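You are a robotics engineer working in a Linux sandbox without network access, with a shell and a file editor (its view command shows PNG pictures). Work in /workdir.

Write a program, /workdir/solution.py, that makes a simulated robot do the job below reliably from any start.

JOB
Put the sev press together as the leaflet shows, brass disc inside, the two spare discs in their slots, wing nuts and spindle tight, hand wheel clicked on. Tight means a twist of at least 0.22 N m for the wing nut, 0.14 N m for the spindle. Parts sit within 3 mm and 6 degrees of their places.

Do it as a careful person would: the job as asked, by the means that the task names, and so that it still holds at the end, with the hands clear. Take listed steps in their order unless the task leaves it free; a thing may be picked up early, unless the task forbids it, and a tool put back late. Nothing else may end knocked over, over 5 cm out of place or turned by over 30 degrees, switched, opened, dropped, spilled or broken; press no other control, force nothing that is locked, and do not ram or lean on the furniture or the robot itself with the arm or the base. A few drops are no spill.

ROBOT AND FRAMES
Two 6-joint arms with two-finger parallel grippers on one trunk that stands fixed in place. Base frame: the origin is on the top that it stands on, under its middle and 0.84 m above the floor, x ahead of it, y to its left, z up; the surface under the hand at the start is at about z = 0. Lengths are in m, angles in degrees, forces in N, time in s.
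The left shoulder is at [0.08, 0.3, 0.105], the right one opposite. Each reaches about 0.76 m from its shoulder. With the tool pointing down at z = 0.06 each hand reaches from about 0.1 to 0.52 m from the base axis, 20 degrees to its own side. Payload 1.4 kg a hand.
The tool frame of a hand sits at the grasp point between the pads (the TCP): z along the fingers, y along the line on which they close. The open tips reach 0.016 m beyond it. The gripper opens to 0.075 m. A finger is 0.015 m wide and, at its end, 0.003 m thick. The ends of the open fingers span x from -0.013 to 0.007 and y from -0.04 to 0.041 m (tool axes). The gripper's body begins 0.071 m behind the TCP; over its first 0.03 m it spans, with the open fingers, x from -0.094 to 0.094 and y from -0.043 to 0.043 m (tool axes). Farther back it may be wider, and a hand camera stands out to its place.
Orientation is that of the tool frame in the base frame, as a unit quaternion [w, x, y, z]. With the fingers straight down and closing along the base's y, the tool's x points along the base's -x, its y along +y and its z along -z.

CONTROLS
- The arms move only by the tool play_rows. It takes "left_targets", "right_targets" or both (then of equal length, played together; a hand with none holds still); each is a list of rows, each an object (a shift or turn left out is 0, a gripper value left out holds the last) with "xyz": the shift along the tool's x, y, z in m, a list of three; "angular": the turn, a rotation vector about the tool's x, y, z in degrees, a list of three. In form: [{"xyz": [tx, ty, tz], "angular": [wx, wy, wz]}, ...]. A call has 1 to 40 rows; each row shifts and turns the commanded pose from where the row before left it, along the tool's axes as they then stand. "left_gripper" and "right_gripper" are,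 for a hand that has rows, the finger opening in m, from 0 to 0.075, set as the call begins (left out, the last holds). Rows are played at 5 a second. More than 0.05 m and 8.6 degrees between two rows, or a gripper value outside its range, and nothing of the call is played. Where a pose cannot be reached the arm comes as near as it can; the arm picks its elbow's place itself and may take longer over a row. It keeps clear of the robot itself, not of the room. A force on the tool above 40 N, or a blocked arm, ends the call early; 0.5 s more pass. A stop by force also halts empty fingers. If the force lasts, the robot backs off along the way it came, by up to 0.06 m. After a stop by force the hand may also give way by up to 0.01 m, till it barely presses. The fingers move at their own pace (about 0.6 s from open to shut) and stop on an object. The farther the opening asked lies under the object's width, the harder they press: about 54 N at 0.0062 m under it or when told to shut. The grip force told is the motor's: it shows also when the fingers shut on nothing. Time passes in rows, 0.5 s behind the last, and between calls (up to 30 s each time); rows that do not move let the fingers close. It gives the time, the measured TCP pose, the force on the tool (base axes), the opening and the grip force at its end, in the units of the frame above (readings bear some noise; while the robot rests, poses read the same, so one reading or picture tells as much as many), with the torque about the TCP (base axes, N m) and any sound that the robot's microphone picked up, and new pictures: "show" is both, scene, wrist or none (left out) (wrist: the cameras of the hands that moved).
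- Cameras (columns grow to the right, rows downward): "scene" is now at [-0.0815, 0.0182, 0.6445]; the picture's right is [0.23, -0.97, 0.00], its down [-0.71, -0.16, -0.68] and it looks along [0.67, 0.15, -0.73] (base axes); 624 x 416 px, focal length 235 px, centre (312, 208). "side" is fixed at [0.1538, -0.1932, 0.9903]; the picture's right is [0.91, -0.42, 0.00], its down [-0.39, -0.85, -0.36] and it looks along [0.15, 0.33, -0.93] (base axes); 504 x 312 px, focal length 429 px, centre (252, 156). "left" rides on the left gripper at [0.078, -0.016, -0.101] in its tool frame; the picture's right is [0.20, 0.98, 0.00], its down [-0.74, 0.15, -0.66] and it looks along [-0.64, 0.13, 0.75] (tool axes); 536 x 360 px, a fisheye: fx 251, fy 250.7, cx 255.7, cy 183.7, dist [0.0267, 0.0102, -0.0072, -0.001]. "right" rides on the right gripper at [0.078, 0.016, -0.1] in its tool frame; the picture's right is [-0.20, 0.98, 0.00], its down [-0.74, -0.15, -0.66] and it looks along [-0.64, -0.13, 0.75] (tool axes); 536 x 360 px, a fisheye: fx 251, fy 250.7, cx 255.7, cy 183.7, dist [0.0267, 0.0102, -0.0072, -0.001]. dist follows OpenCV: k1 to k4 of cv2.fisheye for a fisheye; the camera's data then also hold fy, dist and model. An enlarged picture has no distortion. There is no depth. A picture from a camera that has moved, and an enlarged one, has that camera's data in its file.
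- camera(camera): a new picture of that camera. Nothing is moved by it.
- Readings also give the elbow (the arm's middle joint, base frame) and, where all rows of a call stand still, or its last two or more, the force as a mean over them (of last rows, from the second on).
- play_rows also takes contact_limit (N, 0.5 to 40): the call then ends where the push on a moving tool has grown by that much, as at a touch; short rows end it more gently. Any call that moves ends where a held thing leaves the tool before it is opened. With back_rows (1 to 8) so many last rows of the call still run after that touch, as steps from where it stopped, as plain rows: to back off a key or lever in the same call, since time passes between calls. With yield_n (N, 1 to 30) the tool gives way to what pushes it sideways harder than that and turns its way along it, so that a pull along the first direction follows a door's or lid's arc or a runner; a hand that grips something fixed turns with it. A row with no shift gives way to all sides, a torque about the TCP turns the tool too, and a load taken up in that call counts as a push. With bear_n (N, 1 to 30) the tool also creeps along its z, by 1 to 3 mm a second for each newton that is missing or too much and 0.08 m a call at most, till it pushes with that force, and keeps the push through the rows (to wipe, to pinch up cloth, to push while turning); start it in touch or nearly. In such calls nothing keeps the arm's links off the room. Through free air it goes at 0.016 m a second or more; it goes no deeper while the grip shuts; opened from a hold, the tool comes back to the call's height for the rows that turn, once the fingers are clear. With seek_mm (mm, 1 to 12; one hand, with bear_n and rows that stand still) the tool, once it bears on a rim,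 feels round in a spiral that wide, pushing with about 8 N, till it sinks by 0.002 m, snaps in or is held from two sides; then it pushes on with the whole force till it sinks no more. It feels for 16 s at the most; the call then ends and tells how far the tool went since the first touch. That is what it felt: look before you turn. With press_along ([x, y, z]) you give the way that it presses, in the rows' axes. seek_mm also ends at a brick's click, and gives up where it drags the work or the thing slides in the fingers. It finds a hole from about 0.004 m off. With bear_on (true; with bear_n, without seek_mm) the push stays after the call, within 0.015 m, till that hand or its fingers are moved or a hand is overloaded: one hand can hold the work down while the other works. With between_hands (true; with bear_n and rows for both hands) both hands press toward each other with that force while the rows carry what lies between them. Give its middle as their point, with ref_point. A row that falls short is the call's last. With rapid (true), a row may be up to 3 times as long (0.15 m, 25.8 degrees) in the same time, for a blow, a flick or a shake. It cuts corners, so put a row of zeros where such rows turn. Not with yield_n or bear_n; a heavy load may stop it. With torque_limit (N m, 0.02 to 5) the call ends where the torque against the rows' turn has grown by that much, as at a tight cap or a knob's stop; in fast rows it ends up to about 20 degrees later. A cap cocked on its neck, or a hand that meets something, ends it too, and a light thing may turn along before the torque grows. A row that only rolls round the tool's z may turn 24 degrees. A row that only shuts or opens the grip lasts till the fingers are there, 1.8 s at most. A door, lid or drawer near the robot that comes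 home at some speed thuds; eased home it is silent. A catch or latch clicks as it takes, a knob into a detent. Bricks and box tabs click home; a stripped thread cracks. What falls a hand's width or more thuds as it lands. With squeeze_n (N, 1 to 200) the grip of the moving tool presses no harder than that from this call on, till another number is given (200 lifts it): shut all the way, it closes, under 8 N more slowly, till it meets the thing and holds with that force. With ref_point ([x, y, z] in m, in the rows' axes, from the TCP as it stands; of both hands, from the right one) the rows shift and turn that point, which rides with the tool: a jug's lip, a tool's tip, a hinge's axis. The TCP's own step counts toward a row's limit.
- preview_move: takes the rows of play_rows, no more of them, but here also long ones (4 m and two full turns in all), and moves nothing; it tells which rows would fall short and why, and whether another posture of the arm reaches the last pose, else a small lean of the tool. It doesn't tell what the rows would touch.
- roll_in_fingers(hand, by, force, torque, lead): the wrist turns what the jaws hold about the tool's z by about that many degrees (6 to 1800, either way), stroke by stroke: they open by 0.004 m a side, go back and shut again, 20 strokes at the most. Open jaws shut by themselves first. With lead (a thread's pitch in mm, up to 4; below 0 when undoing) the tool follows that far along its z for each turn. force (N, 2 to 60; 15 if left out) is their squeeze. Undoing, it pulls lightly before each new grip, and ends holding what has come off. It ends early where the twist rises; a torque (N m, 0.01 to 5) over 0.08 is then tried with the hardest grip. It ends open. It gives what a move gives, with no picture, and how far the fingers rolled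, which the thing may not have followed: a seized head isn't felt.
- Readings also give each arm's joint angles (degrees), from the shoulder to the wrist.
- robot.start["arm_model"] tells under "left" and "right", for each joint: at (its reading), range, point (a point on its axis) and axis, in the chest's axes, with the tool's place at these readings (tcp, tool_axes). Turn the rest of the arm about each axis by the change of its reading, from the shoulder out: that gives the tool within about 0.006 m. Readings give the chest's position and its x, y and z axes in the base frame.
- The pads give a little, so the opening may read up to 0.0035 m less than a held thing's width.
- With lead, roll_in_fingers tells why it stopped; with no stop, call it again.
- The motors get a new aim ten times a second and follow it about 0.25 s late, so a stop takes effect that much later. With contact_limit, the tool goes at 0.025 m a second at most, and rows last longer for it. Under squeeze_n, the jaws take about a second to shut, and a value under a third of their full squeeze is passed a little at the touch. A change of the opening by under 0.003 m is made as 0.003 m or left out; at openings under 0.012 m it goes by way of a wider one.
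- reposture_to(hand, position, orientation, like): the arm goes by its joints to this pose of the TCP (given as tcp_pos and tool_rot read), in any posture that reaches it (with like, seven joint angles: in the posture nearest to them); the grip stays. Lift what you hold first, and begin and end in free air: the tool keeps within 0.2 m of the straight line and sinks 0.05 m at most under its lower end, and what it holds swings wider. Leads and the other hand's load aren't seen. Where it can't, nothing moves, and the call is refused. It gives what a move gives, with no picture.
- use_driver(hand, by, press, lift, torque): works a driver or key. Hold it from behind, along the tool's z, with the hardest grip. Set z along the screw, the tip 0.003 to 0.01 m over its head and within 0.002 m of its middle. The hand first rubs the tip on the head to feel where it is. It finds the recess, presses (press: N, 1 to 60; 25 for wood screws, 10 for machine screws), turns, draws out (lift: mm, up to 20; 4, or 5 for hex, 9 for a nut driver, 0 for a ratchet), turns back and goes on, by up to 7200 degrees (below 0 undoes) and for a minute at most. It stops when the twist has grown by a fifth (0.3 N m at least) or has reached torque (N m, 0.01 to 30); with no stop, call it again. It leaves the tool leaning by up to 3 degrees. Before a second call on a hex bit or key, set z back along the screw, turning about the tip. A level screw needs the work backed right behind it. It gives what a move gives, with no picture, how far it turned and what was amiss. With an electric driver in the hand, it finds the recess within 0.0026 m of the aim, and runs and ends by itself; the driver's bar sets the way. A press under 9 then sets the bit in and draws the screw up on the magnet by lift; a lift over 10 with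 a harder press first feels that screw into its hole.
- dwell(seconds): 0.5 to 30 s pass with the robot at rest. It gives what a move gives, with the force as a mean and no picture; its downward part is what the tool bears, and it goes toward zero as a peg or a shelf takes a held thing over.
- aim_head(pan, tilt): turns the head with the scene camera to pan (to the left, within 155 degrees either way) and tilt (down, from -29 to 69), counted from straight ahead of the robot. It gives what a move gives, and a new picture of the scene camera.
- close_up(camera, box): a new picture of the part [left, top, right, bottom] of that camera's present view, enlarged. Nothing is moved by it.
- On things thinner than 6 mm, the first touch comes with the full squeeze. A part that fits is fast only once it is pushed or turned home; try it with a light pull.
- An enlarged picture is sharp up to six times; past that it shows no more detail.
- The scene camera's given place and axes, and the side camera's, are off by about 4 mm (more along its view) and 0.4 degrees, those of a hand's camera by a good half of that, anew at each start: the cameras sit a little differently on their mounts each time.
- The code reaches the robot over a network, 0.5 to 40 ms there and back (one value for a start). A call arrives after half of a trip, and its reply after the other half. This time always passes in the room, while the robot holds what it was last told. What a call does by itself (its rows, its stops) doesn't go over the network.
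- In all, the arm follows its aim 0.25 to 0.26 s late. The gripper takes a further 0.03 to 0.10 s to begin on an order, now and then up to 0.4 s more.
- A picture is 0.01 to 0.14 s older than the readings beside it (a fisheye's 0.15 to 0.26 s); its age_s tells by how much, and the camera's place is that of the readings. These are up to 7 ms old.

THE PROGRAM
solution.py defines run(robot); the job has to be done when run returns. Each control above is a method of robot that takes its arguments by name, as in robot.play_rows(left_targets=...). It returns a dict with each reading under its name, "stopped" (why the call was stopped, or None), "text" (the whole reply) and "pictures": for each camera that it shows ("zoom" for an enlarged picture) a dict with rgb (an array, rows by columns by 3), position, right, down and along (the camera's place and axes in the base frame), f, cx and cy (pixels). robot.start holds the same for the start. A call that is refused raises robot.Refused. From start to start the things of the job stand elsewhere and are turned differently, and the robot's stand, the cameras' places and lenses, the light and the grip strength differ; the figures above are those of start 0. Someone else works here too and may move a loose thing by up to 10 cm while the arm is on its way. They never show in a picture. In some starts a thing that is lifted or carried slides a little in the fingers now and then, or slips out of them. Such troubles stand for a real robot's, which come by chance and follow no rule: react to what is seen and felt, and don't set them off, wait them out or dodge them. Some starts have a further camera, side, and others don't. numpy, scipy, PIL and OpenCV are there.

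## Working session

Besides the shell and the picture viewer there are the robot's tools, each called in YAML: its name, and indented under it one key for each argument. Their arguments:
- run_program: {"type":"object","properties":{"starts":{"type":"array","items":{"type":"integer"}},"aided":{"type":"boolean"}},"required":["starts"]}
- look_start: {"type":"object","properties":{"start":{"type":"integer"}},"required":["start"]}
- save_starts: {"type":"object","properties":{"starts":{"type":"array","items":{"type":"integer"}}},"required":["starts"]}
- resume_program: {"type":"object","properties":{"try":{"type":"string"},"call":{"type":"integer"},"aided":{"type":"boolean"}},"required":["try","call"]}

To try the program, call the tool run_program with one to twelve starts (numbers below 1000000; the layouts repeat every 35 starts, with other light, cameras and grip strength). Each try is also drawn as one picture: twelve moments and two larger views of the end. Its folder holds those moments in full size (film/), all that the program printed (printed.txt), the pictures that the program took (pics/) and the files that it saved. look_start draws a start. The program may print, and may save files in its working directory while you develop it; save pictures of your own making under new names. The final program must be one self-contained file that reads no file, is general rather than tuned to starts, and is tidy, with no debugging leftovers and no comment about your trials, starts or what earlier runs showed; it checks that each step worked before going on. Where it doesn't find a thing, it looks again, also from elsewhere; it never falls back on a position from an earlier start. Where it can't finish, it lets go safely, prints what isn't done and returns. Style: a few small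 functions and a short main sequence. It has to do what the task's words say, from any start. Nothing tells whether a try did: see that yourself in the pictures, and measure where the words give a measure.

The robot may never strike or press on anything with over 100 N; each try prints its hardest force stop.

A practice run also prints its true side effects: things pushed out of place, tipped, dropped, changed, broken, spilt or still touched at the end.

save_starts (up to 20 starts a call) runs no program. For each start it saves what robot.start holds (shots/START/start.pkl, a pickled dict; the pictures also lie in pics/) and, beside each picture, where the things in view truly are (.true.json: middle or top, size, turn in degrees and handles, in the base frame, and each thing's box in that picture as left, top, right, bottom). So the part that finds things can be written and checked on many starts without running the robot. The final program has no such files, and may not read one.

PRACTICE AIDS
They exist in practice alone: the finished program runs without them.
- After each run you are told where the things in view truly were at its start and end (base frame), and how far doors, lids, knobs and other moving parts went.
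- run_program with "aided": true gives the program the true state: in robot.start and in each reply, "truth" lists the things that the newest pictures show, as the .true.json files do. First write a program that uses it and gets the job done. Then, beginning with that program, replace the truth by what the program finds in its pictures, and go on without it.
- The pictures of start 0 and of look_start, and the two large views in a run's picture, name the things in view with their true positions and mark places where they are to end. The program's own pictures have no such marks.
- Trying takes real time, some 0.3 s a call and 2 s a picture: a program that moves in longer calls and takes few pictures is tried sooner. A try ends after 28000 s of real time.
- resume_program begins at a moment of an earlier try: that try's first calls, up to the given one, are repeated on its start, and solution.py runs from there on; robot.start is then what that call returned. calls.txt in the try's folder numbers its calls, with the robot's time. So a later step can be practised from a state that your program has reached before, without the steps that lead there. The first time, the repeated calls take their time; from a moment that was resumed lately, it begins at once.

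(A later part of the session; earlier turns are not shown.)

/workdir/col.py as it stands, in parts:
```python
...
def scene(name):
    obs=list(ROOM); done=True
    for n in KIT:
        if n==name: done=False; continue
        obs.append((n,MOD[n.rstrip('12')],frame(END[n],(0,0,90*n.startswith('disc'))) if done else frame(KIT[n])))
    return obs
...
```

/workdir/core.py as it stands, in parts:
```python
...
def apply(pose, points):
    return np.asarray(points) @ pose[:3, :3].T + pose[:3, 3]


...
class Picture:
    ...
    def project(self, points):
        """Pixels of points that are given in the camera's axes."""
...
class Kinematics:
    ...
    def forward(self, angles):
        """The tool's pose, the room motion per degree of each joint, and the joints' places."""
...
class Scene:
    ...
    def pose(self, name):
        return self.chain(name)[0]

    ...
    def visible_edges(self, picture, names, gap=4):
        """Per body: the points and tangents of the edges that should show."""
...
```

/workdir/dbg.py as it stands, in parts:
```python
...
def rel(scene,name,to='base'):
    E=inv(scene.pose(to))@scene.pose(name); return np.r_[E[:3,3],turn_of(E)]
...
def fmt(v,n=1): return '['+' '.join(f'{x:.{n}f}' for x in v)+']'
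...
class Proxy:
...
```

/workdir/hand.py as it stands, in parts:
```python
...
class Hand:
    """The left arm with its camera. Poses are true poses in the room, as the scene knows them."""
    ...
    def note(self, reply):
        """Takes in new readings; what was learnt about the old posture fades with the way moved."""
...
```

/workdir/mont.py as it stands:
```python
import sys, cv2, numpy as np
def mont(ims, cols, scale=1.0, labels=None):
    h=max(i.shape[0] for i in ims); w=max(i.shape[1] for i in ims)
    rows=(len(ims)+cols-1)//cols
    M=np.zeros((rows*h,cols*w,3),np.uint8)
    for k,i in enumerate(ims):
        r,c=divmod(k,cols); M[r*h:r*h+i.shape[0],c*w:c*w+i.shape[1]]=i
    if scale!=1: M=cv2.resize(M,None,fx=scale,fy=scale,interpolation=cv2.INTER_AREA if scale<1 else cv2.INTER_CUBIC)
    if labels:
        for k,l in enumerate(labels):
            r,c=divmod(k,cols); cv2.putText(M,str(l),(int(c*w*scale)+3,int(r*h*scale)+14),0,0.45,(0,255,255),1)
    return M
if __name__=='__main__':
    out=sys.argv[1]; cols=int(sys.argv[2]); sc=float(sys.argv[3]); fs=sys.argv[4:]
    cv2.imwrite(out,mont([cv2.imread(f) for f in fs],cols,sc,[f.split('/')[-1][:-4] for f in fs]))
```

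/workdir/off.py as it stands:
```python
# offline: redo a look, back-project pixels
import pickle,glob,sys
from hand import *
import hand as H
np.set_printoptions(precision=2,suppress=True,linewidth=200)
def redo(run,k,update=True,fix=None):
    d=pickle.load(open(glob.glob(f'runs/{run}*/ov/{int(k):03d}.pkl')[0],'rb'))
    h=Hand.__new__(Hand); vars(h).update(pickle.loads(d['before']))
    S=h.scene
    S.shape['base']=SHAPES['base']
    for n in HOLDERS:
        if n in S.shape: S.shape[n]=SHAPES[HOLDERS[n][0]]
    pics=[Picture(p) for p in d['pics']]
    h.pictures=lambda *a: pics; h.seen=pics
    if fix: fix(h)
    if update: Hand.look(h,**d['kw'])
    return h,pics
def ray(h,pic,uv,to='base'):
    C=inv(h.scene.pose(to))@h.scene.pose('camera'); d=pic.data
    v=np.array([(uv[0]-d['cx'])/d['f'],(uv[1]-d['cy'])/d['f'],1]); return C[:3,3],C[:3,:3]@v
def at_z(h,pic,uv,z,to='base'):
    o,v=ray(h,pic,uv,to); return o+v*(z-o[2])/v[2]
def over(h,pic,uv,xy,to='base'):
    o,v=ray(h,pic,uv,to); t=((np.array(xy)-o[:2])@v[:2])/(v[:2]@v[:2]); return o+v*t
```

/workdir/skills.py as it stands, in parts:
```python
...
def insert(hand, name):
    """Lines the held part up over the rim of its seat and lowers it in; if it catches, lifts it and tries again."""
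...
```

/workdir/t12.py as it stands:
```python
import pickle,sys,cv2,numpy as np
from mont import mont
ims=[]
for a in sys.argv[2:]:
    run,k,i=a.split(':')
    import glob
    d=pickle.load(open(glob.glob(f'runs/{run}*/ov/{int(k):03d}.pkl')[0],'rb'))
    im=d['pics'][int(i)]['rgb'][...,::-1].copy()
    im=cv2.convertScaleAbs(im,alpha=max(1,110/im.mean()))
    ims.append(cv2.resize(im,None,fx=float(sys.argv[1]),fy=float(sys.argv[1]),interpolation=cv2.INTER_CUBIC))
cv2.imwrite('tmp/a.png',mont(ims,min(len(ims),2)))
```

```bash
cd /workdir; grep -A200 "===== first spacer" runs/015_start9/trace.txt | cut -c1-170 | sed -n 10,62p; echo; grep -A45 "===== ring" runs/015_start1/trace.txt | cut -c1-170 | head -22;  grep -A45 "===== piston" runs/015_start1/trace.txt | cut -c1-170 | head -22
```

```text
#127 t108 approach n1 tool [-41.3 243.6 56.9 0.8 142.2 -0.6] miss [0.0 -0.5 -1.1] w35.4/0 F[0.9 0.4 0.9] Tz-0.02 
#128 t111 pick n0 tool [-41.9 243.3 56.4 0.2 142.3 -0.4] miss  w19.2/30 F[0.3 0.4 0.1] Tz-0.02 
   look 25 first spacer fit 0.80 base 0.79 at [-35.5 243.5 7.7 -0.4 -0.0 29.7] inhand [-1.5 -0.1 -0.5 0.2 -0.4 0.3]
#131 t112 pick n4 first spacer [-37.4 244.9 50.9 -0.2 0.2 29.8] miss [-1.7 1.0 -1.7] w19.2/30 F[0.1 0.4 -0.3] Tz0.0 
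#132 t116 travel n15 first spacer [-1.4 -61.3 188.5 0.2 -0.3 -0.6] miss [-1.7 0.5 2.4] w19.2/31 F[-1.0 0.6 -1.1] Tz0.01 
   look 26 first spacer fit 0.66 base 0.81 at [-2.8 -60.4 188.3 1.0 0.3 -0.6] inhand [-1.4 -0.1 -0.6 0.2 0.2 0.3]
#136 t117 approach n1 first spacer [0.2 -62.6 182.0 0.4 0.3 -0.2] miss [0.7 -1.0 -2.5] w19.2/30 F[2.4 -2.5 1.9] Tz0.04 
#137 t119 insert n4 first spacer [-0.1 -63.0 162.8 -0.1 -0.2 0.1] miss [-0.2 -0.9 0.3] w19.2/30 F[0.5 -0.4 1.2] Tz0.0 
   look 27 first spacer fit 0.67 base 0.79 at [-0.1 -61.7 163.0 0.1 -0.2 0.2] inhand [-1.3 -0.1 -0.7 0.2 0.2 0.3]
#141 t120 approach n1 first spacer [-0.4 -62.2 159.6 0.1 -0.2 0.2] miss [-0.3 -0.2 0.5] w19.2/30 F[1.2 -0.4 0.6] Tz-0.01 
#142 t120 approach n1 first spacer [0.1 -61.8 157.0 0.0 -0.1 0.3] miss [0.2 0.2 -0.7] w19.2/30 F[-0.4 -0.6 0.1] Tz0.0 
#143 t122 insert n5 first spacer [1.5 -63.0 154.9 -0.9 -0.8 0.3] miss [0.8 -0.3 7.8] w19.2/30 F[0.7 -0.3 2.4] Tz-0.02 
#144 t123 insert n3 first spacer [1.0 -62.9 165.4 -0.7 -0.3 0.2] miss [0.8 -0.3 2.8] w19.2/30 F[-0.8 0.7 -1.9] Tz0.04 
   look 28 first spacer fit 0.66 base 0.81 at [0.5 -63.0 165.2 -0.6 -0.4 0.2] inhand [-1.2 -0.2 -0.8 0.1 0.3 0.3]
#148 t124 approach n1 first spacer [-1.1 -62.4 159.8 0.0 -0.2 -0.3] miss [-1.0 -0.7 -0.2] w19.2/30 F[0.7 -2.4 1.6] Tz-0.01 
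#149 t125 approach n1 first spacer [0.2 -61.2 158.1 0.1 -0.2 -0.2] miss [0.5 0.6 0.3] w19.2/30 F[0.6 0.4 0.6] Tz-0.02 
#150 t126 approach n1 first spacer [-0.2 -61.0 156.6 0.3 -0.1 -0.2] miss [0.0 0.5 -0.5] w19.2/30 F[0.2 -0.5 1.1] Tz0.0 
#151 t126 approach n1 first spacer [0.0 -61.2 156.6 0.1 -0.1 -0.2] miss [0.3 0.5 0.0] w19.2/30 F[-0.2 0.5 -0.9] Tz0.03 
#152 t127 approach n1 first spacer [-1.0 -62.1 156.7 0.2 -0.1 -0.3] miss [-0.7 -0.5 0.2] w19.2/30 F[0.3 0.9 0.1] Tz-0.02 
#153 t128 approach n1 first spacer [-0.5 -61.5 156.5 0.2 -0.0 -0.3] miss [-0.1 0.2 -0.1] w19.2/31 F[-1.7 0.6 -0.3] Tz0.01 
#154 t130 insert n5 first spacer [1.4 -63.1 154.7 -0.8 -0.8 -0.2] miss [1.3 -0.7 8.1] w19.2/30 F[-0.1 -0.4 4.9] Tz0.0 
#155 t131 insert n3 first spacer [0.9 -63.0 162.5 -0.0 -0.3 -0.2] miss [0.7 -1.0 -0.0] w19.2/30 F[0.0 0.8 -1.8] Tz0.02 
   look 29 first spacer fit 0.68 base 0.79 at [0.6 -62.2 162.6 0.2 0.1 -0.2] inhand [-1.0 -0.2 -0.9 0.2 0.6 0.3]
#159 t132 approach n1 first spacer [0.4 -62.2 159.8 0.3 0.3 -0.3] miss [0.5 0.3 0.9] w19.2/31 F[0.7 0.1 0.3] Tz0.0 
#160 t132 approach n1 first spacer [-1.2 -62.5 155.9 0.3 0.5 -0.1] miss [-1.0 -0.1 -1.9] w19.2/30 F[1.8 -1.7 2.6] Tz-0.05 
#161 t133 approach n1 first spacer [-0.1 -62.7 155.3 0.2 0.3 0.0] miss [0.3 -0.2 -0.5] w19.2/30 F[1.1 -1.4 0.7] Tz0.01 
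#162 t134 approach n1 first spacer [-0.1 -62.8 155.2 0.2 0.3 0.0] miss [-0.1 -0.2 -0.8] w19.2/30 F[0.6 0.1 0.7] Tz0.03 
#163 t134 approach n1 first spacer [-0.1 -62.8 156.4 0.1 0.3 0.0] miss [-0.1 -0.2 0.4] w19.2/30 F[0.1 1.0 -1.0] Tz0.0 
#164 t136 insert n5 first spacer [0.6 -63.6 154.9 -0.9 -0.4 0.0] miss [0.1 0.1 8.4] w19.2/30 F[-0.1 -0.1 2.6] Tz0.01 
#165 t137 insert n3 first spacer [-0.9 -62.5 163.9 -0.4 -0.1 -0.1] miss [-1.0 -0.2 1.4] w19.2/30 F[0.8 0.0 -0.3] Tz-0.03 
   look 30 first spacer fit 0.68 base 0.79 at [-0.4 -61.4 164.2 -0.2 -0.1 0.1] inhand [-1.0 -0.2 -1.0 0.2 0.6 0.3]
#169 t138 approach n1 first spacer [1.1 -61.1 159.6 0.1 -0.2 0.3] miss [0.6 0.1 0.0] w19.2/30 F[0.5 0.0 0.1] Tz0.01 
#170 t139 approach n1 first spacer [0.7 -61.2 156.8 0.2 -0.1 0.3] miss [0.3 0.1 -0.9] w19.2/30 F[1.1 0.2 0.1] Tz0.01 
#171 t141 insert n5 first spacer [1.4 -62.2 155.1 -0.7 -0.8 0.2] miss [0.2 -0.2 8.2] w19.2/30 F[-0.2 0.7 2.0] Tz0.01 
#172 t142 insert n3 first spacer [1.0 -63.1 163.5 -0.6 -0.4 0.1] miss [0.7 -0.6 0.9] w19.2/30 F[-0.5 0.2 -0.6] Tz-0.03 
   look 31 first spacer fit 0.69 base 0.79 at [0.5 -62.9 163.4 -0.5 -0.4 0.1] inhand [-0.9 -0.2 -1.2 0.1 0.8 0.2]
#176 t143 approach n1 first spacer [-0.7 -62.4 160.9 -0.2 -0.2 0.1] miss [-0.1 -0.1 1.7] w19.2/30 F[1.7 -1.7 1.3] Tz0.01 
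#177 t144 approach n1 first spacer [-0.8 -61.7 155.3 0.2 0.1 -0.3] miss [0.2 0.1 -2.9] w19.2/30 F[0.3 -0.4 0.4] Tz0.01 
#178 t144 approach n1 first spacer [-0.8 -61.7 155.3 0.3 0.1 -0.3] miss [-0.1 0.3 -0.7] w19.2/30 F[-0.6 -0.5 -0.1] Tz-0.01 
#179 t145 approach n1 first spacer [-1.0 -61.8 155.8 0.3 0.1 -0.3] miss [-0.2 0.2 -0.2] w19.2/30 F[-0.6 0.9 -0.6] Tz-0.07 
#180 t147 insert n4 first spacer [1.0 -63.5 154.8 -0.6 -0.6 -0.2] miss [1.5 -0.8 8.9] w19.2/31 F[-0.5 1.3 0.0] Tz0.03 
#181 t148 insert n3 first spacer [0.4 -63.1 165.6 -0.4 -0.1 0.1] miss [0.4 -0.8 3.1] w19.2/30 F[-0.7 0.9 -0.9] Tz-0.02 
   look 32 first spacer fit 0.69 base 0.81 at [0.0 -62.8 165.6 -0.2 -0.1 0.1] inhand [-0.9 -0.2 -1.2 0.1 0.8 0.2]
#185 t149 approach n1 first spacer [0.6 -62.0 158.8 0.1 0.1 0.0] miss [0.0 0.3 -1.3] w19.2/30 F[-0.1 -0.9 1.5] Tz-0.02 
#186 t149 approach n1 first spacer [-0.2 -62.6 158.8 -0.1 0.1 -0.0] miss [-0.9 -0.0 1.4] w19.2/30 F[-0.3 -0.5 0.2] Tz-0.03 
#187 t150 approach n1 first spacer [0.3 -62.9 157.2 0.0 0.1 0.1] miss [-0.3 -0.5 -0.3] w19.2/30 F[1.7 -1.1 0.4] Tz-0.01 
#188 t151 approach n1 first spacer [1.2 -62.2 157.1 0.0 0.1 0.1] miss [0.5 0.4 0.4] w19.2/30 F[0.0 -1.0 0.4] Tz0.04 
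#189 t152 approach n1 first spacer [0.7 -62.4 156.0 0.1 0.2 0.0] miss [0.1 0.0 -0.7] w19.2/30 F[0.6 0.4 0.4] Tz-0.01 
#190 t153 insert n4 first spacer [1.5 -62.4 154.4 -0.6 -0.5 0.2] miss [0.1 0.6 8.3] w19.2/30 F[-0.4 0.9 2.9] Tz0.02 
#191 t154 insert n3 first spacer [0.3 -62.9 162.3 -0.2 -0.0 0.1] miss [0.4 -0.7 -0.2] w19.2/30 F[-1.0 -0.3 0.2] Tz0.02 
   look 33 first spacer fit 0.69 base 0.78 at [0.5 -62.3 162.4 -0.0 0.1 0.2] inhand [-0.8 -0.2 -1.3 0.1 0.9 0.2]
#195 t155 approach n1 first spacer [-0.4 -61.8 157.0 0.3 0.2 0.2] miss [-0.1 -0.9 -1.8] w19.2/30 F[0.4 -1.6 0.2] Tz-0.05 
#196 t156 approach n1 first spacer [-0.1 -60.7 157.2 0.2 0.2 0.3] miss [0.1 0.4 0.5] w19.2/30 F[0.6 -0.5 -0.8] Tz0.01 

===== ring 269 real 376
#270 t239 travel n20 tool [34.2 229.5 76.7 -49.5 134.6 16.4] miss [1.7 -1.7 3.6] w66.8/0 F[0.1 0.2 0.3] Tz-0.03 
   look 48 ring fit 0.79 base 0.00 at [36.7 233.4 15.6 -0.0 0.2 130.0] 
#273 t241 pick n4 tool [31.4 229.9 39.8 -49.5 135.6 16.5] miss [-1.2 -0.1 -0.2] w66.8/0 F[0.5 0.8 0.0] Tz0.03 
   look 49 ring fit 0.66 base 0.00 at [36.6 233.7 15.5 -0.0 0.2 130.3] 
#276 t242 approach n1 tool [32.8 229.3 32.0 -49.2 135.8 16.3] miss [0.4 -0.9 -0.6] w66.8/0 F[2.1 -0.2 -0.1] Tz0.01 
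#277 t242 approach n1 tool [33.4 231.0 31.2 -49.2 135.6 16.3] miss [0.8 0.8 1.6] w66.8/0 F[0.4 0.1 -0.1] Tz0.03 
#278 t243 approach n1 tool [32.1 229.8 29.2 -49.1 135.7 16.2] miss [-0.5 -0.6 0.0] w66.8/0 F[-1.1 -0.2 -0.1] Tz-0.01 
#279 t244 approach n1 tool [32.1 230.7 29.3 -49.2 135.7 16.3] miss [-0.4 0.4 0.9] w66.8/0 F[-0.5 0.3 0.0] Tz0.01 
#280 t245 approach n1 tool [32.8 231.0 27.9 -49.2 135.6 16.4] miss [0.3 0.7 -0.5] w66.8/0 F[-0.7 -0.4 0.6] Tz0.06 
#281 t245 approach n1 tool [32.8 230.8 27.9 -49.2 135.6 16.4] miss [0.3 0.4 0.0] w66.8/0 F[0.9 -0.1 -0.6] Tz-0.02 
#282 t249 pick n0 tool [34.0 231.0 29.7 -48.3 135.7 16.7] miss  w48.1/5 F[-1.5 -1.0 2.1] Tz-0.18 
   look 50 ring fit 0.50 base 0.00 at [36.6 234.0 15.5 0.1 0.8 130.2] inhand [2.2 0.2 0.4 -0.1 1.2 -1.1]
#285 t252 pick n4 ring [34.4 233.0 45.9 0.6 1.3 131.0] miss [-1.9 -0.9 -14.6] w19.3/0 F[1.0 0.4 0.6] Tz0.01 stopped in row 4 (left hand): the held thing left the tool; th
#286 t257 travel n20 ring [-1.8 -0.2 115.2 17.8 -0.1 0.1] miss [-1.8 -0.2 0.2] w0.0/27 F[-2.2 0.9 -0.9] Tz0.03 
   look 51 ring fit 0.13 base 0.77 at [-2.6 -0.2 115.5 18.6 -0.1 0.0] inhand [1.9 0.2 0.0 -0.1 1.6 -1.1]
#290 t258 approach n1 ring [-1.1 0.5 113.2 18.6 0.2 0.0] miss [-0.8 0.5 0.4] w0.0/27 F[-1.2 -0.8 -0.8] Tz0.0 
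#291 t259 approach n1 ring [1.2 -1.2 113.2 18.2 -0.3 -0.0] miss [1.2 -1.3 1.3] w0.0/27 F[0.2 -0.7 -0.5] Tz-0.01 
#292 t260 approach n1 ring [0.6 0.3 111.2 18.3 -0.0 -0.1] miss [0.6 0.4 -0.7] w0.0/27 F[0.8 -0.6 0.7] Tz0.0 
#293 t261 dip n2 ring [-0.2 -1.1 102.0 17.8 -0.1 -0.2] miss [-0.2 -1.1 -1.0] w0.0/27 F[2.7 -1.2 2.0] Tz0.03 
   look 52 ring fit 0.09 base 0.73 at [0.7 -1.1 103.2 17.9 -0.1 -0.0] inhand [1.9 0.2 0.0 -0.1 1.6 -1.2]
#297 t262 approach n1 ring [-0.2 1.0 96.8 18.0 0.2 0.0] miss [-0.2 0.2 -0.6] w0.0/26 F[0.8 0.0 -0.4] Tz0.0 
===== piston 350 real 476
#351 t305 travel n10 tool [-132.5 115.6 108.4 -0.1 153.5 -0.3] miss [-1.0 -2.1 -0.5] w30.9/0 F[0.9 -0.9 0.2] Tz-0.01 
   look 61 piston fit 0.72 base 0.65 at [-126.9 118.2 7.9 -0.0 0.0 39.8] 
#354 t306 pick n3 tool [-133.0 116.9 83.7 0.1 153.7 -0.6] miss [-1.7 -1.3 7.8] w30.9/0 F[0.8 0.3 1.7] Tz0.0  left hand out of reach, approached as far as the arm can:row 
   look 62 piston fit 0.71 base 0.62 at [-126.8 118.2 7.9 -0.0 0.0 39.8] 
#357 t307 approach n1 tool [-133.7 117.6 84.2 0.1 153.8 -0.5] miss [-2.2 -0.5 12.2] w30.9/0 F[-0.3 -0.3 1.8] Tz0.03  left hand out of reach, approached as far as the arm 
#358 t308 approach n1 tool [-133.7 117.6 84.2 0.1 153.8 -0.5] miss [-2.2 -0.5 12.2] w30.9/0 F[1.8 -0.2 2.1] Tz0.04  left hand out of reach, approached as far as the arm c
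#359 t309 approach n1 tool [-133.7 117.6 84.2 0.1 153.8 -0.5] miss [-2.2 -0.5 12.2] w30.9/0 F[0.9 -1.1 1.7] Tz0.04  left hand out of reach, approached as far as the arm c
#360 t310 approach n1 tool [-133.7 117.6 84.2 0.1 153.8 -0.5] miss [-2.2 -0.5 12.2] w30.9/0 F[0.1 -0.6 3.1] Tz0.04  left hand out of reach, approached as far as the arm c
#361 t310 approach n1 tool [-133.7 117.6 84.2 -0.0 153.8 -0.5] miss [-2.2 -0.5 12.2] w30.9/0 F[1.0 -0.5 1.4] Tz0.03  left hand out of reach, approached as far as the arm 
#362 t311 approach n1 tool [-133.7 117.6 84.2 -0.0 153.8 -0.5] miss [-2.2 -0.5 12.2] w30.9/0 F[1.5 -0.9 1.8] Tz0.04  left hand out of reach, approached as far as the arm 
#363 t312 approach n1 tool [-133.7 117.6 84.2 -0.0 153.8 -0.5] miss [-2.2 -0.5 12.2] w30.9/0 F[1.5 0.2 0.8] Tz0.01  left hand out of reach, approached as far as the arm c
#364 t314 pick n0 tool [-133.7 117.7 83.1 0.3 154.2 -0.5] miss  w0.0/14 F[0.1 0.1 -0.2] Tz0.01 
   look 63 piston fit 0.72 base 0.63 at [-126.8 118.6 7.8 0.2 -0.1 40.0] inhand [6.3 1.0 18.4 -0.6 -0.1 -0.1]
#367 t316 pick n4 piston [-127.0 117.4 51.8 0.0 0.1 40.2] miss [0.1 -0.9 -1.0] w0.0/14 F[-1.5 -0.4 -0.9] Tz0.03 
#368 t319 travel n9 piston [-1.2 -1.4 169.1 0.3 -0.1 -0.2] miss [-1.4 -1.8 2.1] w0.0/14 F[-0.2 -0.4 0.6] Tz0.04 
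   look 64 piston fit 0.07 base 0.62 at [-2.2 -1.4 170.5 1.2 0.5 0.1] inhand [6.4 1.0 18.2 -0.5 0.7 -0.1]
#372 t320 approach n1 piston [0.1 -0.5 165.1 0.3 0.2 0.1] miss [0.5 -0.7 -0.9] w0.0/15 F[3.2 -1.7 2.4] Tz-0.03 
#373 t320 approach n1 piston [-0.3 0.3 163.4 0.4 0.4 0.1] miss [-0.0 0.3 -0.4] w0.0/14 F[0.3 -0.6 0.7] Tz-0.01 
#374 t321 insert n1 piston [-0.1 0.1 161.6 -0.3 0.2 0.2] miss [0.2 0.5 -0.0] w0.0/14 F[1.4 -0.2 1.1] Tz0.01 
   look 65 piston fit 0.06 base 0.60 at [0.4 -0.1 162.0 -0.3 0.3 -0.1] inhand [6.4 1.0 18.2 -0.5 0.7 -0.1]
#378 t322 approach n1 piston [0.6 -0.0 157.9 -0.3 0.3 -0.1] miss [0.6 -0.0 -0.3] w0.0/15 F[2.1 -0.7 1.9] Tz0.0 
```

```bash
cd /workdir; grep "^#354" runs/015_start1/trace.txt; grep -A12 "===== piston" runs/015_start12/trace.txt | cut -c1-400 | head -8;  grep -A20 "===== ring" runs/015_start12/trace.txt | cut -c1-170 | sed -n 6,18p; grep -c "out of reach" runs/015_*/trace.txt; tail -2 runs/015_start9/trace.txt; python - <<'E'
import pickle
from off import *
h,p=redo('015_start1',62,False); print(h.scene.angles, h.scene.offsets, h.scene.kinematics.range.T)
print(h.scene.kinematics.forward(h.scene.angles)[2])
E
python t12.py 1 015_start9:27:1 015_start9:27:2 015_start1:50:1 015_start1:49:1
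```

```text
#354 t306 pick n3 tool [-133.0 116.9 83.7 0.1 153.7 -0.6] miss [-1.7 -1.3 7.8] w30.9/0 F[0.8 0.3 1.7] Tz0.0  left hand out of reach, approached as far as the arm can:row 3 (row 3: the arm would meet the robot's body; short by 0.007 m and 0.0 degrees)
===== piston 378 real 489
#379 t321 travel n10 tool [-131.9 119.6 109.2 -0.2 153.6 -0.1] miss [-0.2 1.8 0.3] w30.0/0 F[0.0 -0.7 0.2] Tz0.02 
   look 65 piston fit 0.75 base 0.68 at [-126.7 118.3 7.9 0.0 -0.0 39.9] 
#382 t322 pick n3 tool [-131.8 118.3 96.9 -0.2 153.5 -0.1] miss [-0.6 0.1 21.1] w30.0/0 F[0.3 0.0 0.9] Tz0.01  left hand out of reach, approached as far as the arm can:row 2 (row 2: the arm would meet the robot's body; short by 0.011 m and 0.0 degrees)
   look 66 piston fit 0.76 base 0.69 at [-126.7 118.3 7.8 0.0 0.0 40.0] 
#385 t323 approach n1 tool [-132.0 118.1 97.3 -0.1 153.4 0.2] miss [-0.6 -0.1 20.1] w30.0/0 F[-0.4 0.0 -0.2] Tz0.03  left hand out of reach, approached as far as the arm can:row 1 (row 1: the arm would meet the robot's body; short by 0.02 m and 0.0 degrees)
#386 t324 approach n1 tool [-132.0 118.1 97.3 -0.1 153.4 0.2] miss [-0.7 -0.1 20.1] w30.0/0 F[0.1 -0.4 0.5] Tz-0.01  left hand out of reach, approached as far as the arm can:row 1 (row 1: the arm would meet the robot's body; short by 0.02 m and 1.0 degrees)
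#387 t325 approach n1 tool [-132.0 118.1 97.3 -0.1 153.4 0.2] miss [-0.7 -0.1 20.1] w30.0/0 F[0.5 0.3 0.6] Tz-0.01  left hand out of reach, approached as far as the arm can:row 1 (row 1: the arm would meet the robot's body; short by 0.019 m and 1.0 degrees)
#312 t262 approach n1 tool [33.5 229.5 33.5 -49.8 135.3 16.6] miss [0.8 -0.7 0.9] w66.8/0 F[-0.8 -0.4 0.6] Tz-0.02 
#313 t262 approach n1 tool [32.6 230.5 30.4 -49.9 135.3 16.7] miss [-0.2 0.4 0.2] w66.8/0 F[2.7 0.4 0.0] Tz0.0 
#314 t263 approach n1 tool [32.6 229.6 28.8 -49.8 135.2 16.7] miss [-0.1 -0.6 -0.1] w66.8/0 F[0.0 0.6 0.4] Tz-0.03 
#315 t264 approach n1 tool [33.0 230.4 27.8 -50.0 135.1 16.8] miss [0.3 0.3 -0.5] w66.8/0 F[-0.5 0.7 -0.1] Tz-0.04 
#316 t270 pick n0 tool [32.6 230.4 27.0 -49.0 135.5 16.8] miss  w55.9/3 F[-0.3 0.5 1.5] Tz-0.16 
   look 54 ring fit 0.61 base 0.00 at [36.4 234.1 15.4 -1.1 1.0 130.5] inhand [-1.4 -0.2 -1.4 0.7 0.6 -1.4]
#319 t272 pick n4 ring [34.5 233.4 59.7 -0.9 1.4 131.3] miss [-1.6 -0.7 -0.6] w33.2/0 F[-0.7 0.4 -0.7] Tz-0.05 
#320 t278 travel n20 ring [-0.1 0.2 115.8 18.0 -0.3 0.4] miss [-0.2 0.2 0.8] w0.8/0 F[-0.7 0.1 -0.9] Tz0.04 
   look 55 ring fit 0.18 base 0.70 at [0.2 0.6 115.7 18.4 -0.3 0.6] inhand [-1.2 -0.2 -1.2 0.7 0.6 -1.3]
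#324 t279 approach n1 ring [0.8 -0.6 113.4 18.3 -0.0 -0.1] miss [0.8 -0.7 0.5] w0.8/0 F[-0.7 1.1 1.2] Tz-0.02 
#325 t280 approach n1 ring [-0.2 1.1 110.7 18.3 0.1 -0.0] miss [-0.2 1.2 -1.3] w0.8/0 F[1.3 -0.7 0.8] Tz0.03 
#326 t281 dip n2 ring [0.7 -0.1 104.1 18.0 -0.2 -0.4] miss [0.7 -0.1 1.1] w0.8/0 F[1.2 0.3 0.0] Tz-0.02 
   look 56 ring fit 0.15 base 0.62 at [0.2 -0.8 104.3 18.0 -0.2 -0.5] inhand [-1.2 -0.2 -1.2 0.7 0.6 -1.3]
runs/015_start1/trace.txt:8
runs/015_start12/trace.txt:8
runs/015_start9/trace.txt:0
#213 t167 approach n1 first spacer [0.7 -61.6 155.7 0.2 0.2 0.3] miss [-0.3 0.0 -1.0] w19.2/30 F[-0.2 0.0 0.7] Tz0.02 
#214 t169 insert n4 first spacer [1.5 -62.4 154.9 -0.8 -0.6 0.2] miss [0.2 0.1 9.0] w19.2/30 F[-0.2 0.7 3.2] Tz0.01 
[ 18.85   7.54  85.57  71.45  85.42 -18.5 ] [-0.21 -0.2   0.61 -0.79 -0.96 -2.26] [[-148.  -88.    2.  -88.    2. -118.]
 [ 173.  118.  175.   88.  178.  118.]]
[[ 59.9  300.    64.2 ]
 [ 78.8  293.47 105.1 ]
 [111.55 282.36 366.82]
 [346.17 202.24 413.43]
 [400.89 183.61 352.69]
 [372.76 190.2  308.23]]
```

View /workdir/tmp/a.png

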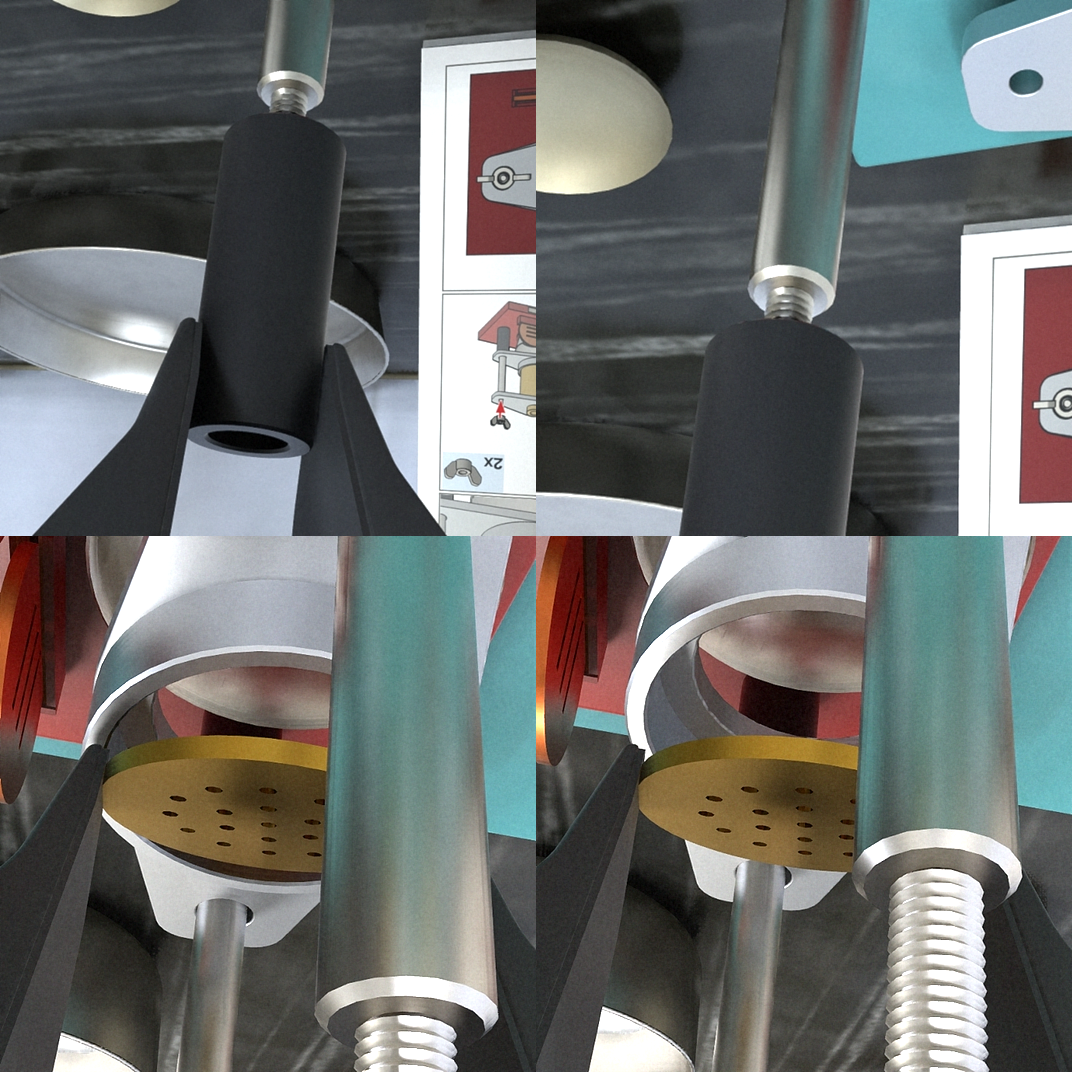

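```bash
cd /workdir; sed -i "s/glob.glob(f'runs\/{run}\*\/ov\/{int(k):03d}.pkl')\[0\]/sorted(glob.glob(f'runs\/{run}*\/ov\/{int(k):03d}.pkl'),key=len)[0]/" t12.py off.py; python - <<'E'
from off import *
h,p=redo('015_start1',62,False); print(h.scene.angles, h.scene.offsets)
print(h.scene.kinematics.forward(h.scene.angles)[2], h.pose[:3,3])
h,p=redo('015_start12',66,False); print(h.scene.angles, h.scene.offsets)
print(h.scene.kinematics.forward(h.scene.angles)[2], h.pose[:3,3])
E
python t12.py 1 015_start1:48:1 015_start1:49:1 015_start1:50:1 015_start12:54:1
```

```text
[  4.44 -32.59 138.67  50.58  92.07   3.88] [ 0.    0.05 -0.02 -2.63 -0.99 -0.52]
[[ 60.1  300.    64.1 ]
 [ 80.04 298.39 105.  ]
 [-61.79 309.38 327.47]
 [189.43 289.93 317.3 ]
 [254.89 284.92 264.98]
 [232.8  287.95 216.93]] [255.27 285.61  82.83]
[ -3.9  -35.76 136.42  53.71  88.77  -1.5 ] [-0.2  -0.14  0.56 -0.76 -0.96 -2.28]
[[ 59.9  300.    64.2 ]
 [ 79.86 301.29 105.1 ]
 [-74.11 290.86 319.29]
 [177.21 307.94 332.9 ]
 [244.69 312.59 283.34]
 [224.4  310.41 234.41]] [242.72 309.59  96.44]
```

View /workdir/tmp/a.png

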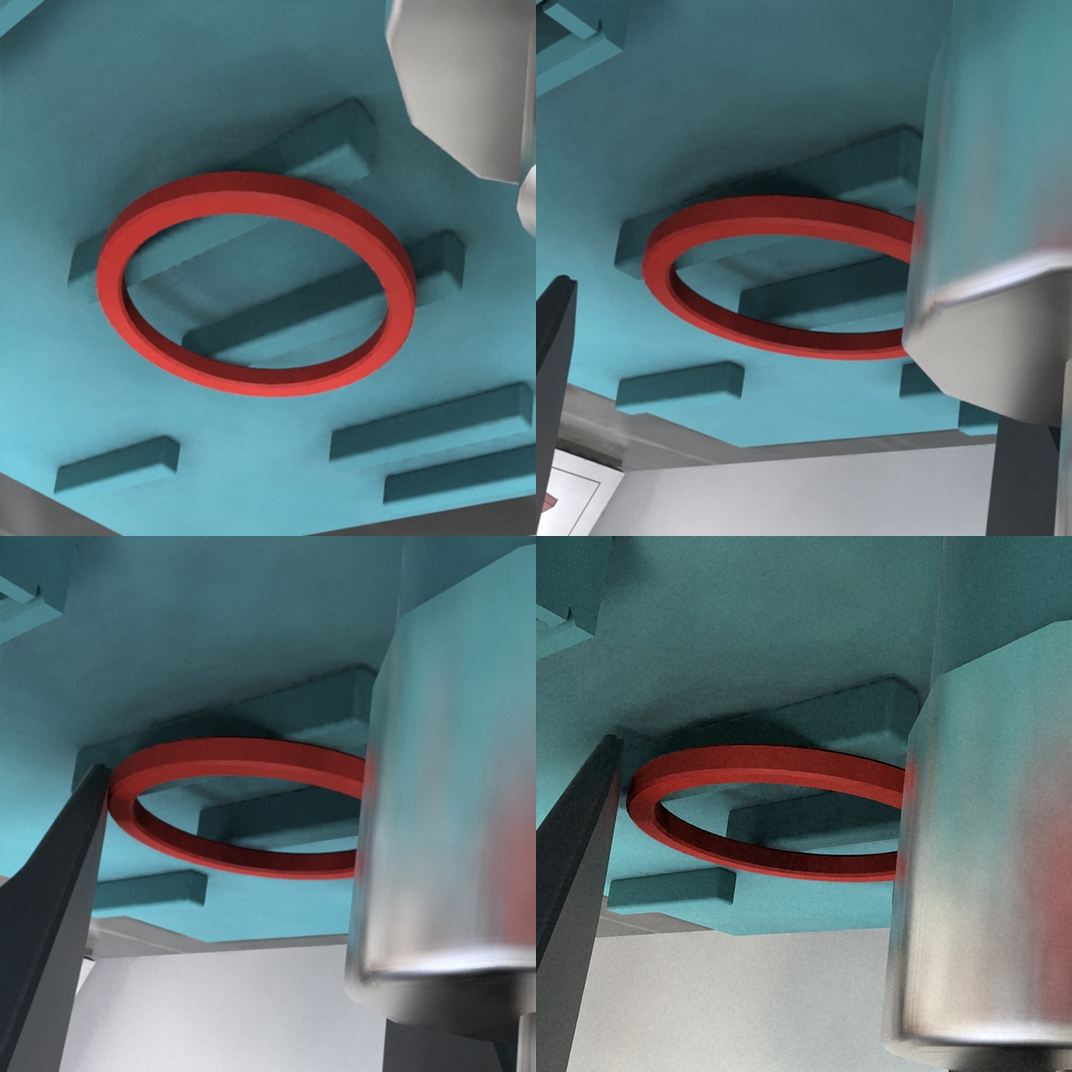

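```bash
cd /workdir; cat > t23.py <<'E'
# overlay at high magnification: python t23.py run:look:idx[:x0,y0,size] ...
from off import *
import dbg; Hand.look=dbg._look
ims=[]
for a in sys.argv[1:]:
    run,k,i,*box=a.split(':'); h,p=redo(run,k); pic=p[int(i)]; S=h.scene
    x0,y0,w=map(int,box[0].split(',')) if box else (0,0,pic.size.max())
    f=600/w; im=pic.data['rgb'][y0:y0+w,x0:x0+w,::-1].copy(); im=cv2.convertScaleAbs(im,alpha=max(1,110/im.mean())); im=cv2.resize(im,None,fx=f,fy=f,interpolation=cv2.INTER_CUBIC)
    view=inv(S.pose('camera'))
    for n,(P,_) in S.visible_edges(pic,[n for n in S.shape if n!='fingers'],5).items():
        for u,v in ((pic.project(apply(view@S.pose(n),P))-(x0,y0))*f-.5).round().astype(int):
            if u>=0 and v>=0: im[v:v+2,u:u+2]=(0,255,0)
    ims.append(im)
cv2.imwrite('tmp/a.png',dbg.mont(ims,2))
E
python t23.py 015_start9:27:1:150,20,260 015_start9:27:2:130,190,260; python - <<'E'
from off import *
h,p=redo('015_start1',48)
for uv in [(68,290),(72,243),(357,98),(375,122),(372,170),(358,146),(183,340),(447,231),(463,245),(463,283),(448,258)]:
    print(uv, at_z(h,p[1],uv,16,'mat'), at_z(h,p[1],uv,8,'mat'))
E
```

```text
(68, 290) [ 64.38 216.85  16.  ] [ 74.08 223.39   8.  ]
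(72, 243) [ 54.89 209.53  16.  ] [ 63.8  215.46   8.  ]
(357, 98) [  4.24 211.35  16.  ] [  8.9  217.43   8.  ]
(375, 122) [  4.18 215.5   16.  ] [  8.84 221.93   8.  ]
(372, 170) [  8.34 221.81  16.  ] [ 13.34 228.77   8.  ]
(358, 146) [  7.85 217.5   16.  ] [ 12.81 224.1    8.  ]
(183, 340) [ 56.38 237.23  16.  ] [ 65.41 245.49   8.  ]
(447, 231) [  5.04 236.87  16.  ] [  9.76 245.1    8.  ]
(463, 245) [  4.36 240.55  16.  ] [  9.02 249.09   8.  ]
(463, 283) [  7.87 247.99  16.  ] [ 12.83 257.15   8.  ]
(448, 258) [  7.35 241.9   16.  ] [ 12.27 250.55   8.  ]
```

View /workdir/tmp/a.png

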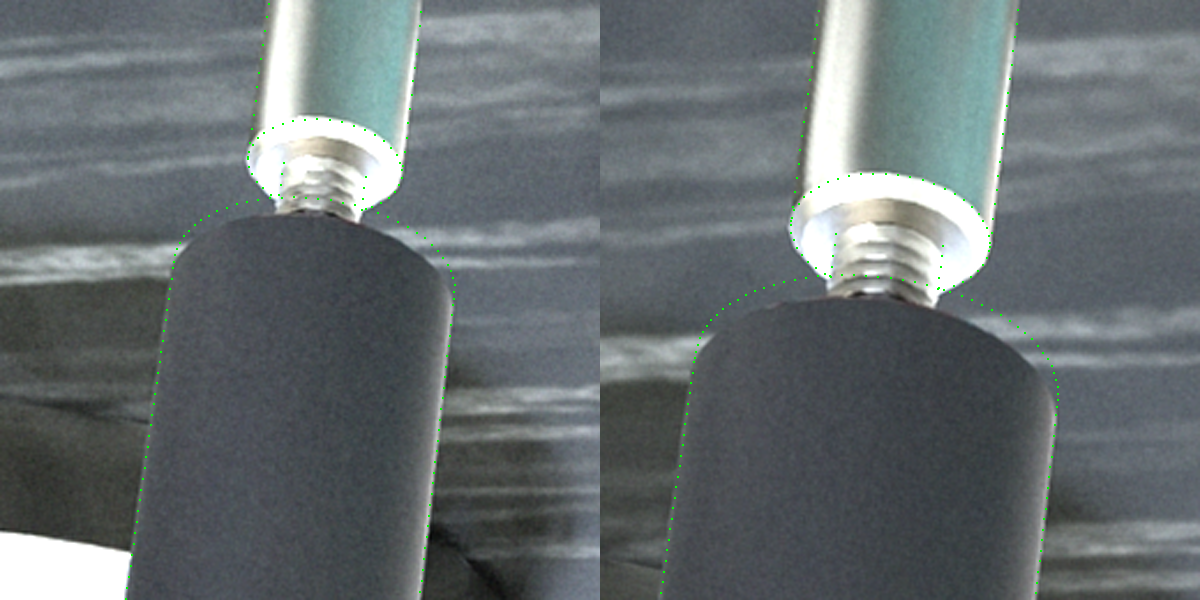

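```bash
cd /workdir; cp solution.py tmp/chain.py; cat > solution.py <<'E'
import sys; sys.path.insert(0,'/workdir')
from dbg import *
from skills import *
from off import redo
def run(robot):
    import os; d=os.getcwd(); os.chdir('/workdir'); Hand.look=_l=__import__('dbg')._look
    h,_=redo('015_start9',27); os.chdir(d); h.robot=Proxy(robot); h.note(robot.start); S=h.scene
    print(fmt(rel(S,'first spacer')))
    down=list(h.pose[:3,:3].T@(0,0,-1))
    r=robot.play_rows(left_targets=[{}]*5,bear_n=4,seek_mm=4,press_along=down)
    print(r['text']); h.note(r); print(fmt(rel(S,'first spacer')))
E
```

```text
(no output)
```

resume_program:
  try: "015_start9"
  call: 142

```text
start 9: the program ran to its end; ended at 138 s after 1 calls; force stops 0; side effects: sp spacer1 is still touched; picture: runs/016_start9/film.png
truly, at the start (base frame, m): press base middle [0.345, 0.062, 0.092], turned -87.0 degrees; catch bowl middle [0.216, 0.35, 0.021], turned -87.0 degrees; black spacer middle [0.3, 0.36, 0.033], turned -87.0 degrees; black spacer middle [0.303, 0.305, 0.033], turned -87.0 degrees; disc cradle middle [0.454, 0.304, 0.026], turned -87.0 degrees; brass sev disc middle [0.372, 0.369, 0.018], turned -87.0 degrees; steel star disc middle [0.387, 0.2, 0.033], turned -177.0 degrees; copper ribbon disc middle [0.384, 0.24, 0.033], turned -177.0 degrees; red sealing ring middle [0.376, 0.3, 0.018], turned -87.0 degrees; brass barrel middle [0.221, 0.25, 0.043], turned -87.0 degrees; piston middle [0.219, 0.173, 0.035], turned -87.0 degrees; top bridge middle [0.467, 0.074, 0.025], turned -87.0 degrees; wing nut middle [0.227, 0.03, 0.018], turned 3.0 degrees; wing nut middle [0.23, -0.02, 0.018], turned 3.0 degrees; spindle middle [0.307, 0.245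, 0.039], turned -87.0 degrees; black hand wheel middle [0.223, 0.097, 0.02], turned -87.0 degrees
truly, at the end (base frame, m): press base middle [0.345, 0.062, 0.092], turned -87.0 degrees; catch bowl middle [0.352, 0.066, 0.037], turned 133.0 degrees; black spacer middle [0.3, 0.36, 0.033], turned -87.0 degrees; black spacer middle [0.357, -0.001, 0.18], turned -116.0 degrees; disc cradle middle [0.454, 0.304, 0.026], turned -87.0 degrees; brass sev disc middle [0.372, 0.369, 0.018], turned -87.0 degrees; steel star disc middle [0.302, 0.09, 0.047], turned 93.0 degrees; copper ribbon disc middle [0.306, 0.027, 0.047], turned 93.0 degrees; red sealing ring middle [0.376, 0.299, 0.018], turned -87.0 degrees; brass barrel middle [0.221, 0.25, 0.043], turned -87.0 degrees; piston middle [0.219, 0.173, 0.035], turned -87.0 degrees; top bridge middle [0.467, 0.074, 0.025], turned -87.0 degrees; wing nut middle [0.227, 0.03, 0.018], turned 3.0 degrees; wing nut middle [0.23, -0.02, 0.018], turned 3.0 degrees; spindle middle [0.307, 0.245, 0.039], turned -87.0 degrees; black hand wheel middle [0.223, 0.097, 0.02], turned -87.0 degrees
[0.2 -62.4 156.9 0.0 -0.1 0.3]
time: 138.4
left_tcp_pos: [0.3501, 0.0036, 0.2015]
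left_tool_rot: [0.36, 0.216, 0.901, -0.109]
left_wrist_force: [-0.1, -0.3, 4.3]
left_mean force: [-0.75, 0.64, 5.05]
left_wrist_torque: [0.05, -0.01, 0.03]
left_grip_width: 0.0191
left_grip_force: 29.3
left_joint angles: [49.0, 3.0, 0.0, 92.3, 42.1, 102.9, 17.1]
left_elbow: [0.082, 0.2751, 0.3689]
right_tcp_pos: [0.3982, -0.2972, 0.1194]
right_tool_rot: [-0.014, -0.001, 1.0, 0.002]
right_wrist_force: [-0.2, 1.4, -0.4]
right_mean force: [0.01, -0.04, 0.02]
right_wrist_torque: [-0.01, 0.02, 0.0]
right_grip_width: 0.075
right_grip_force: 0.1
right_joint angles: [0.4, 26.4, 0.0, 73.6, 81.7, 89.8, 0.3]
right_elbow: [0.1968, -0.2991, 0.3421]
left joints allow a turn about the tool's z of: [140.0, -100.0]
the left tool went since the first touch: [-0.0011, -0.0001, -0.0009]
chest position: [-0.0, 0.0002, 0.105]
chest axes: [[1.0, 0.0, 0.0001], [0.0, 1.0, 0.0], [-0.0001, 0.0, 1.0]]
head pan, tilt: [22.1, 50.6]
[3.2 -66.6 153.8 -4.7 -4.6 0.6]
```

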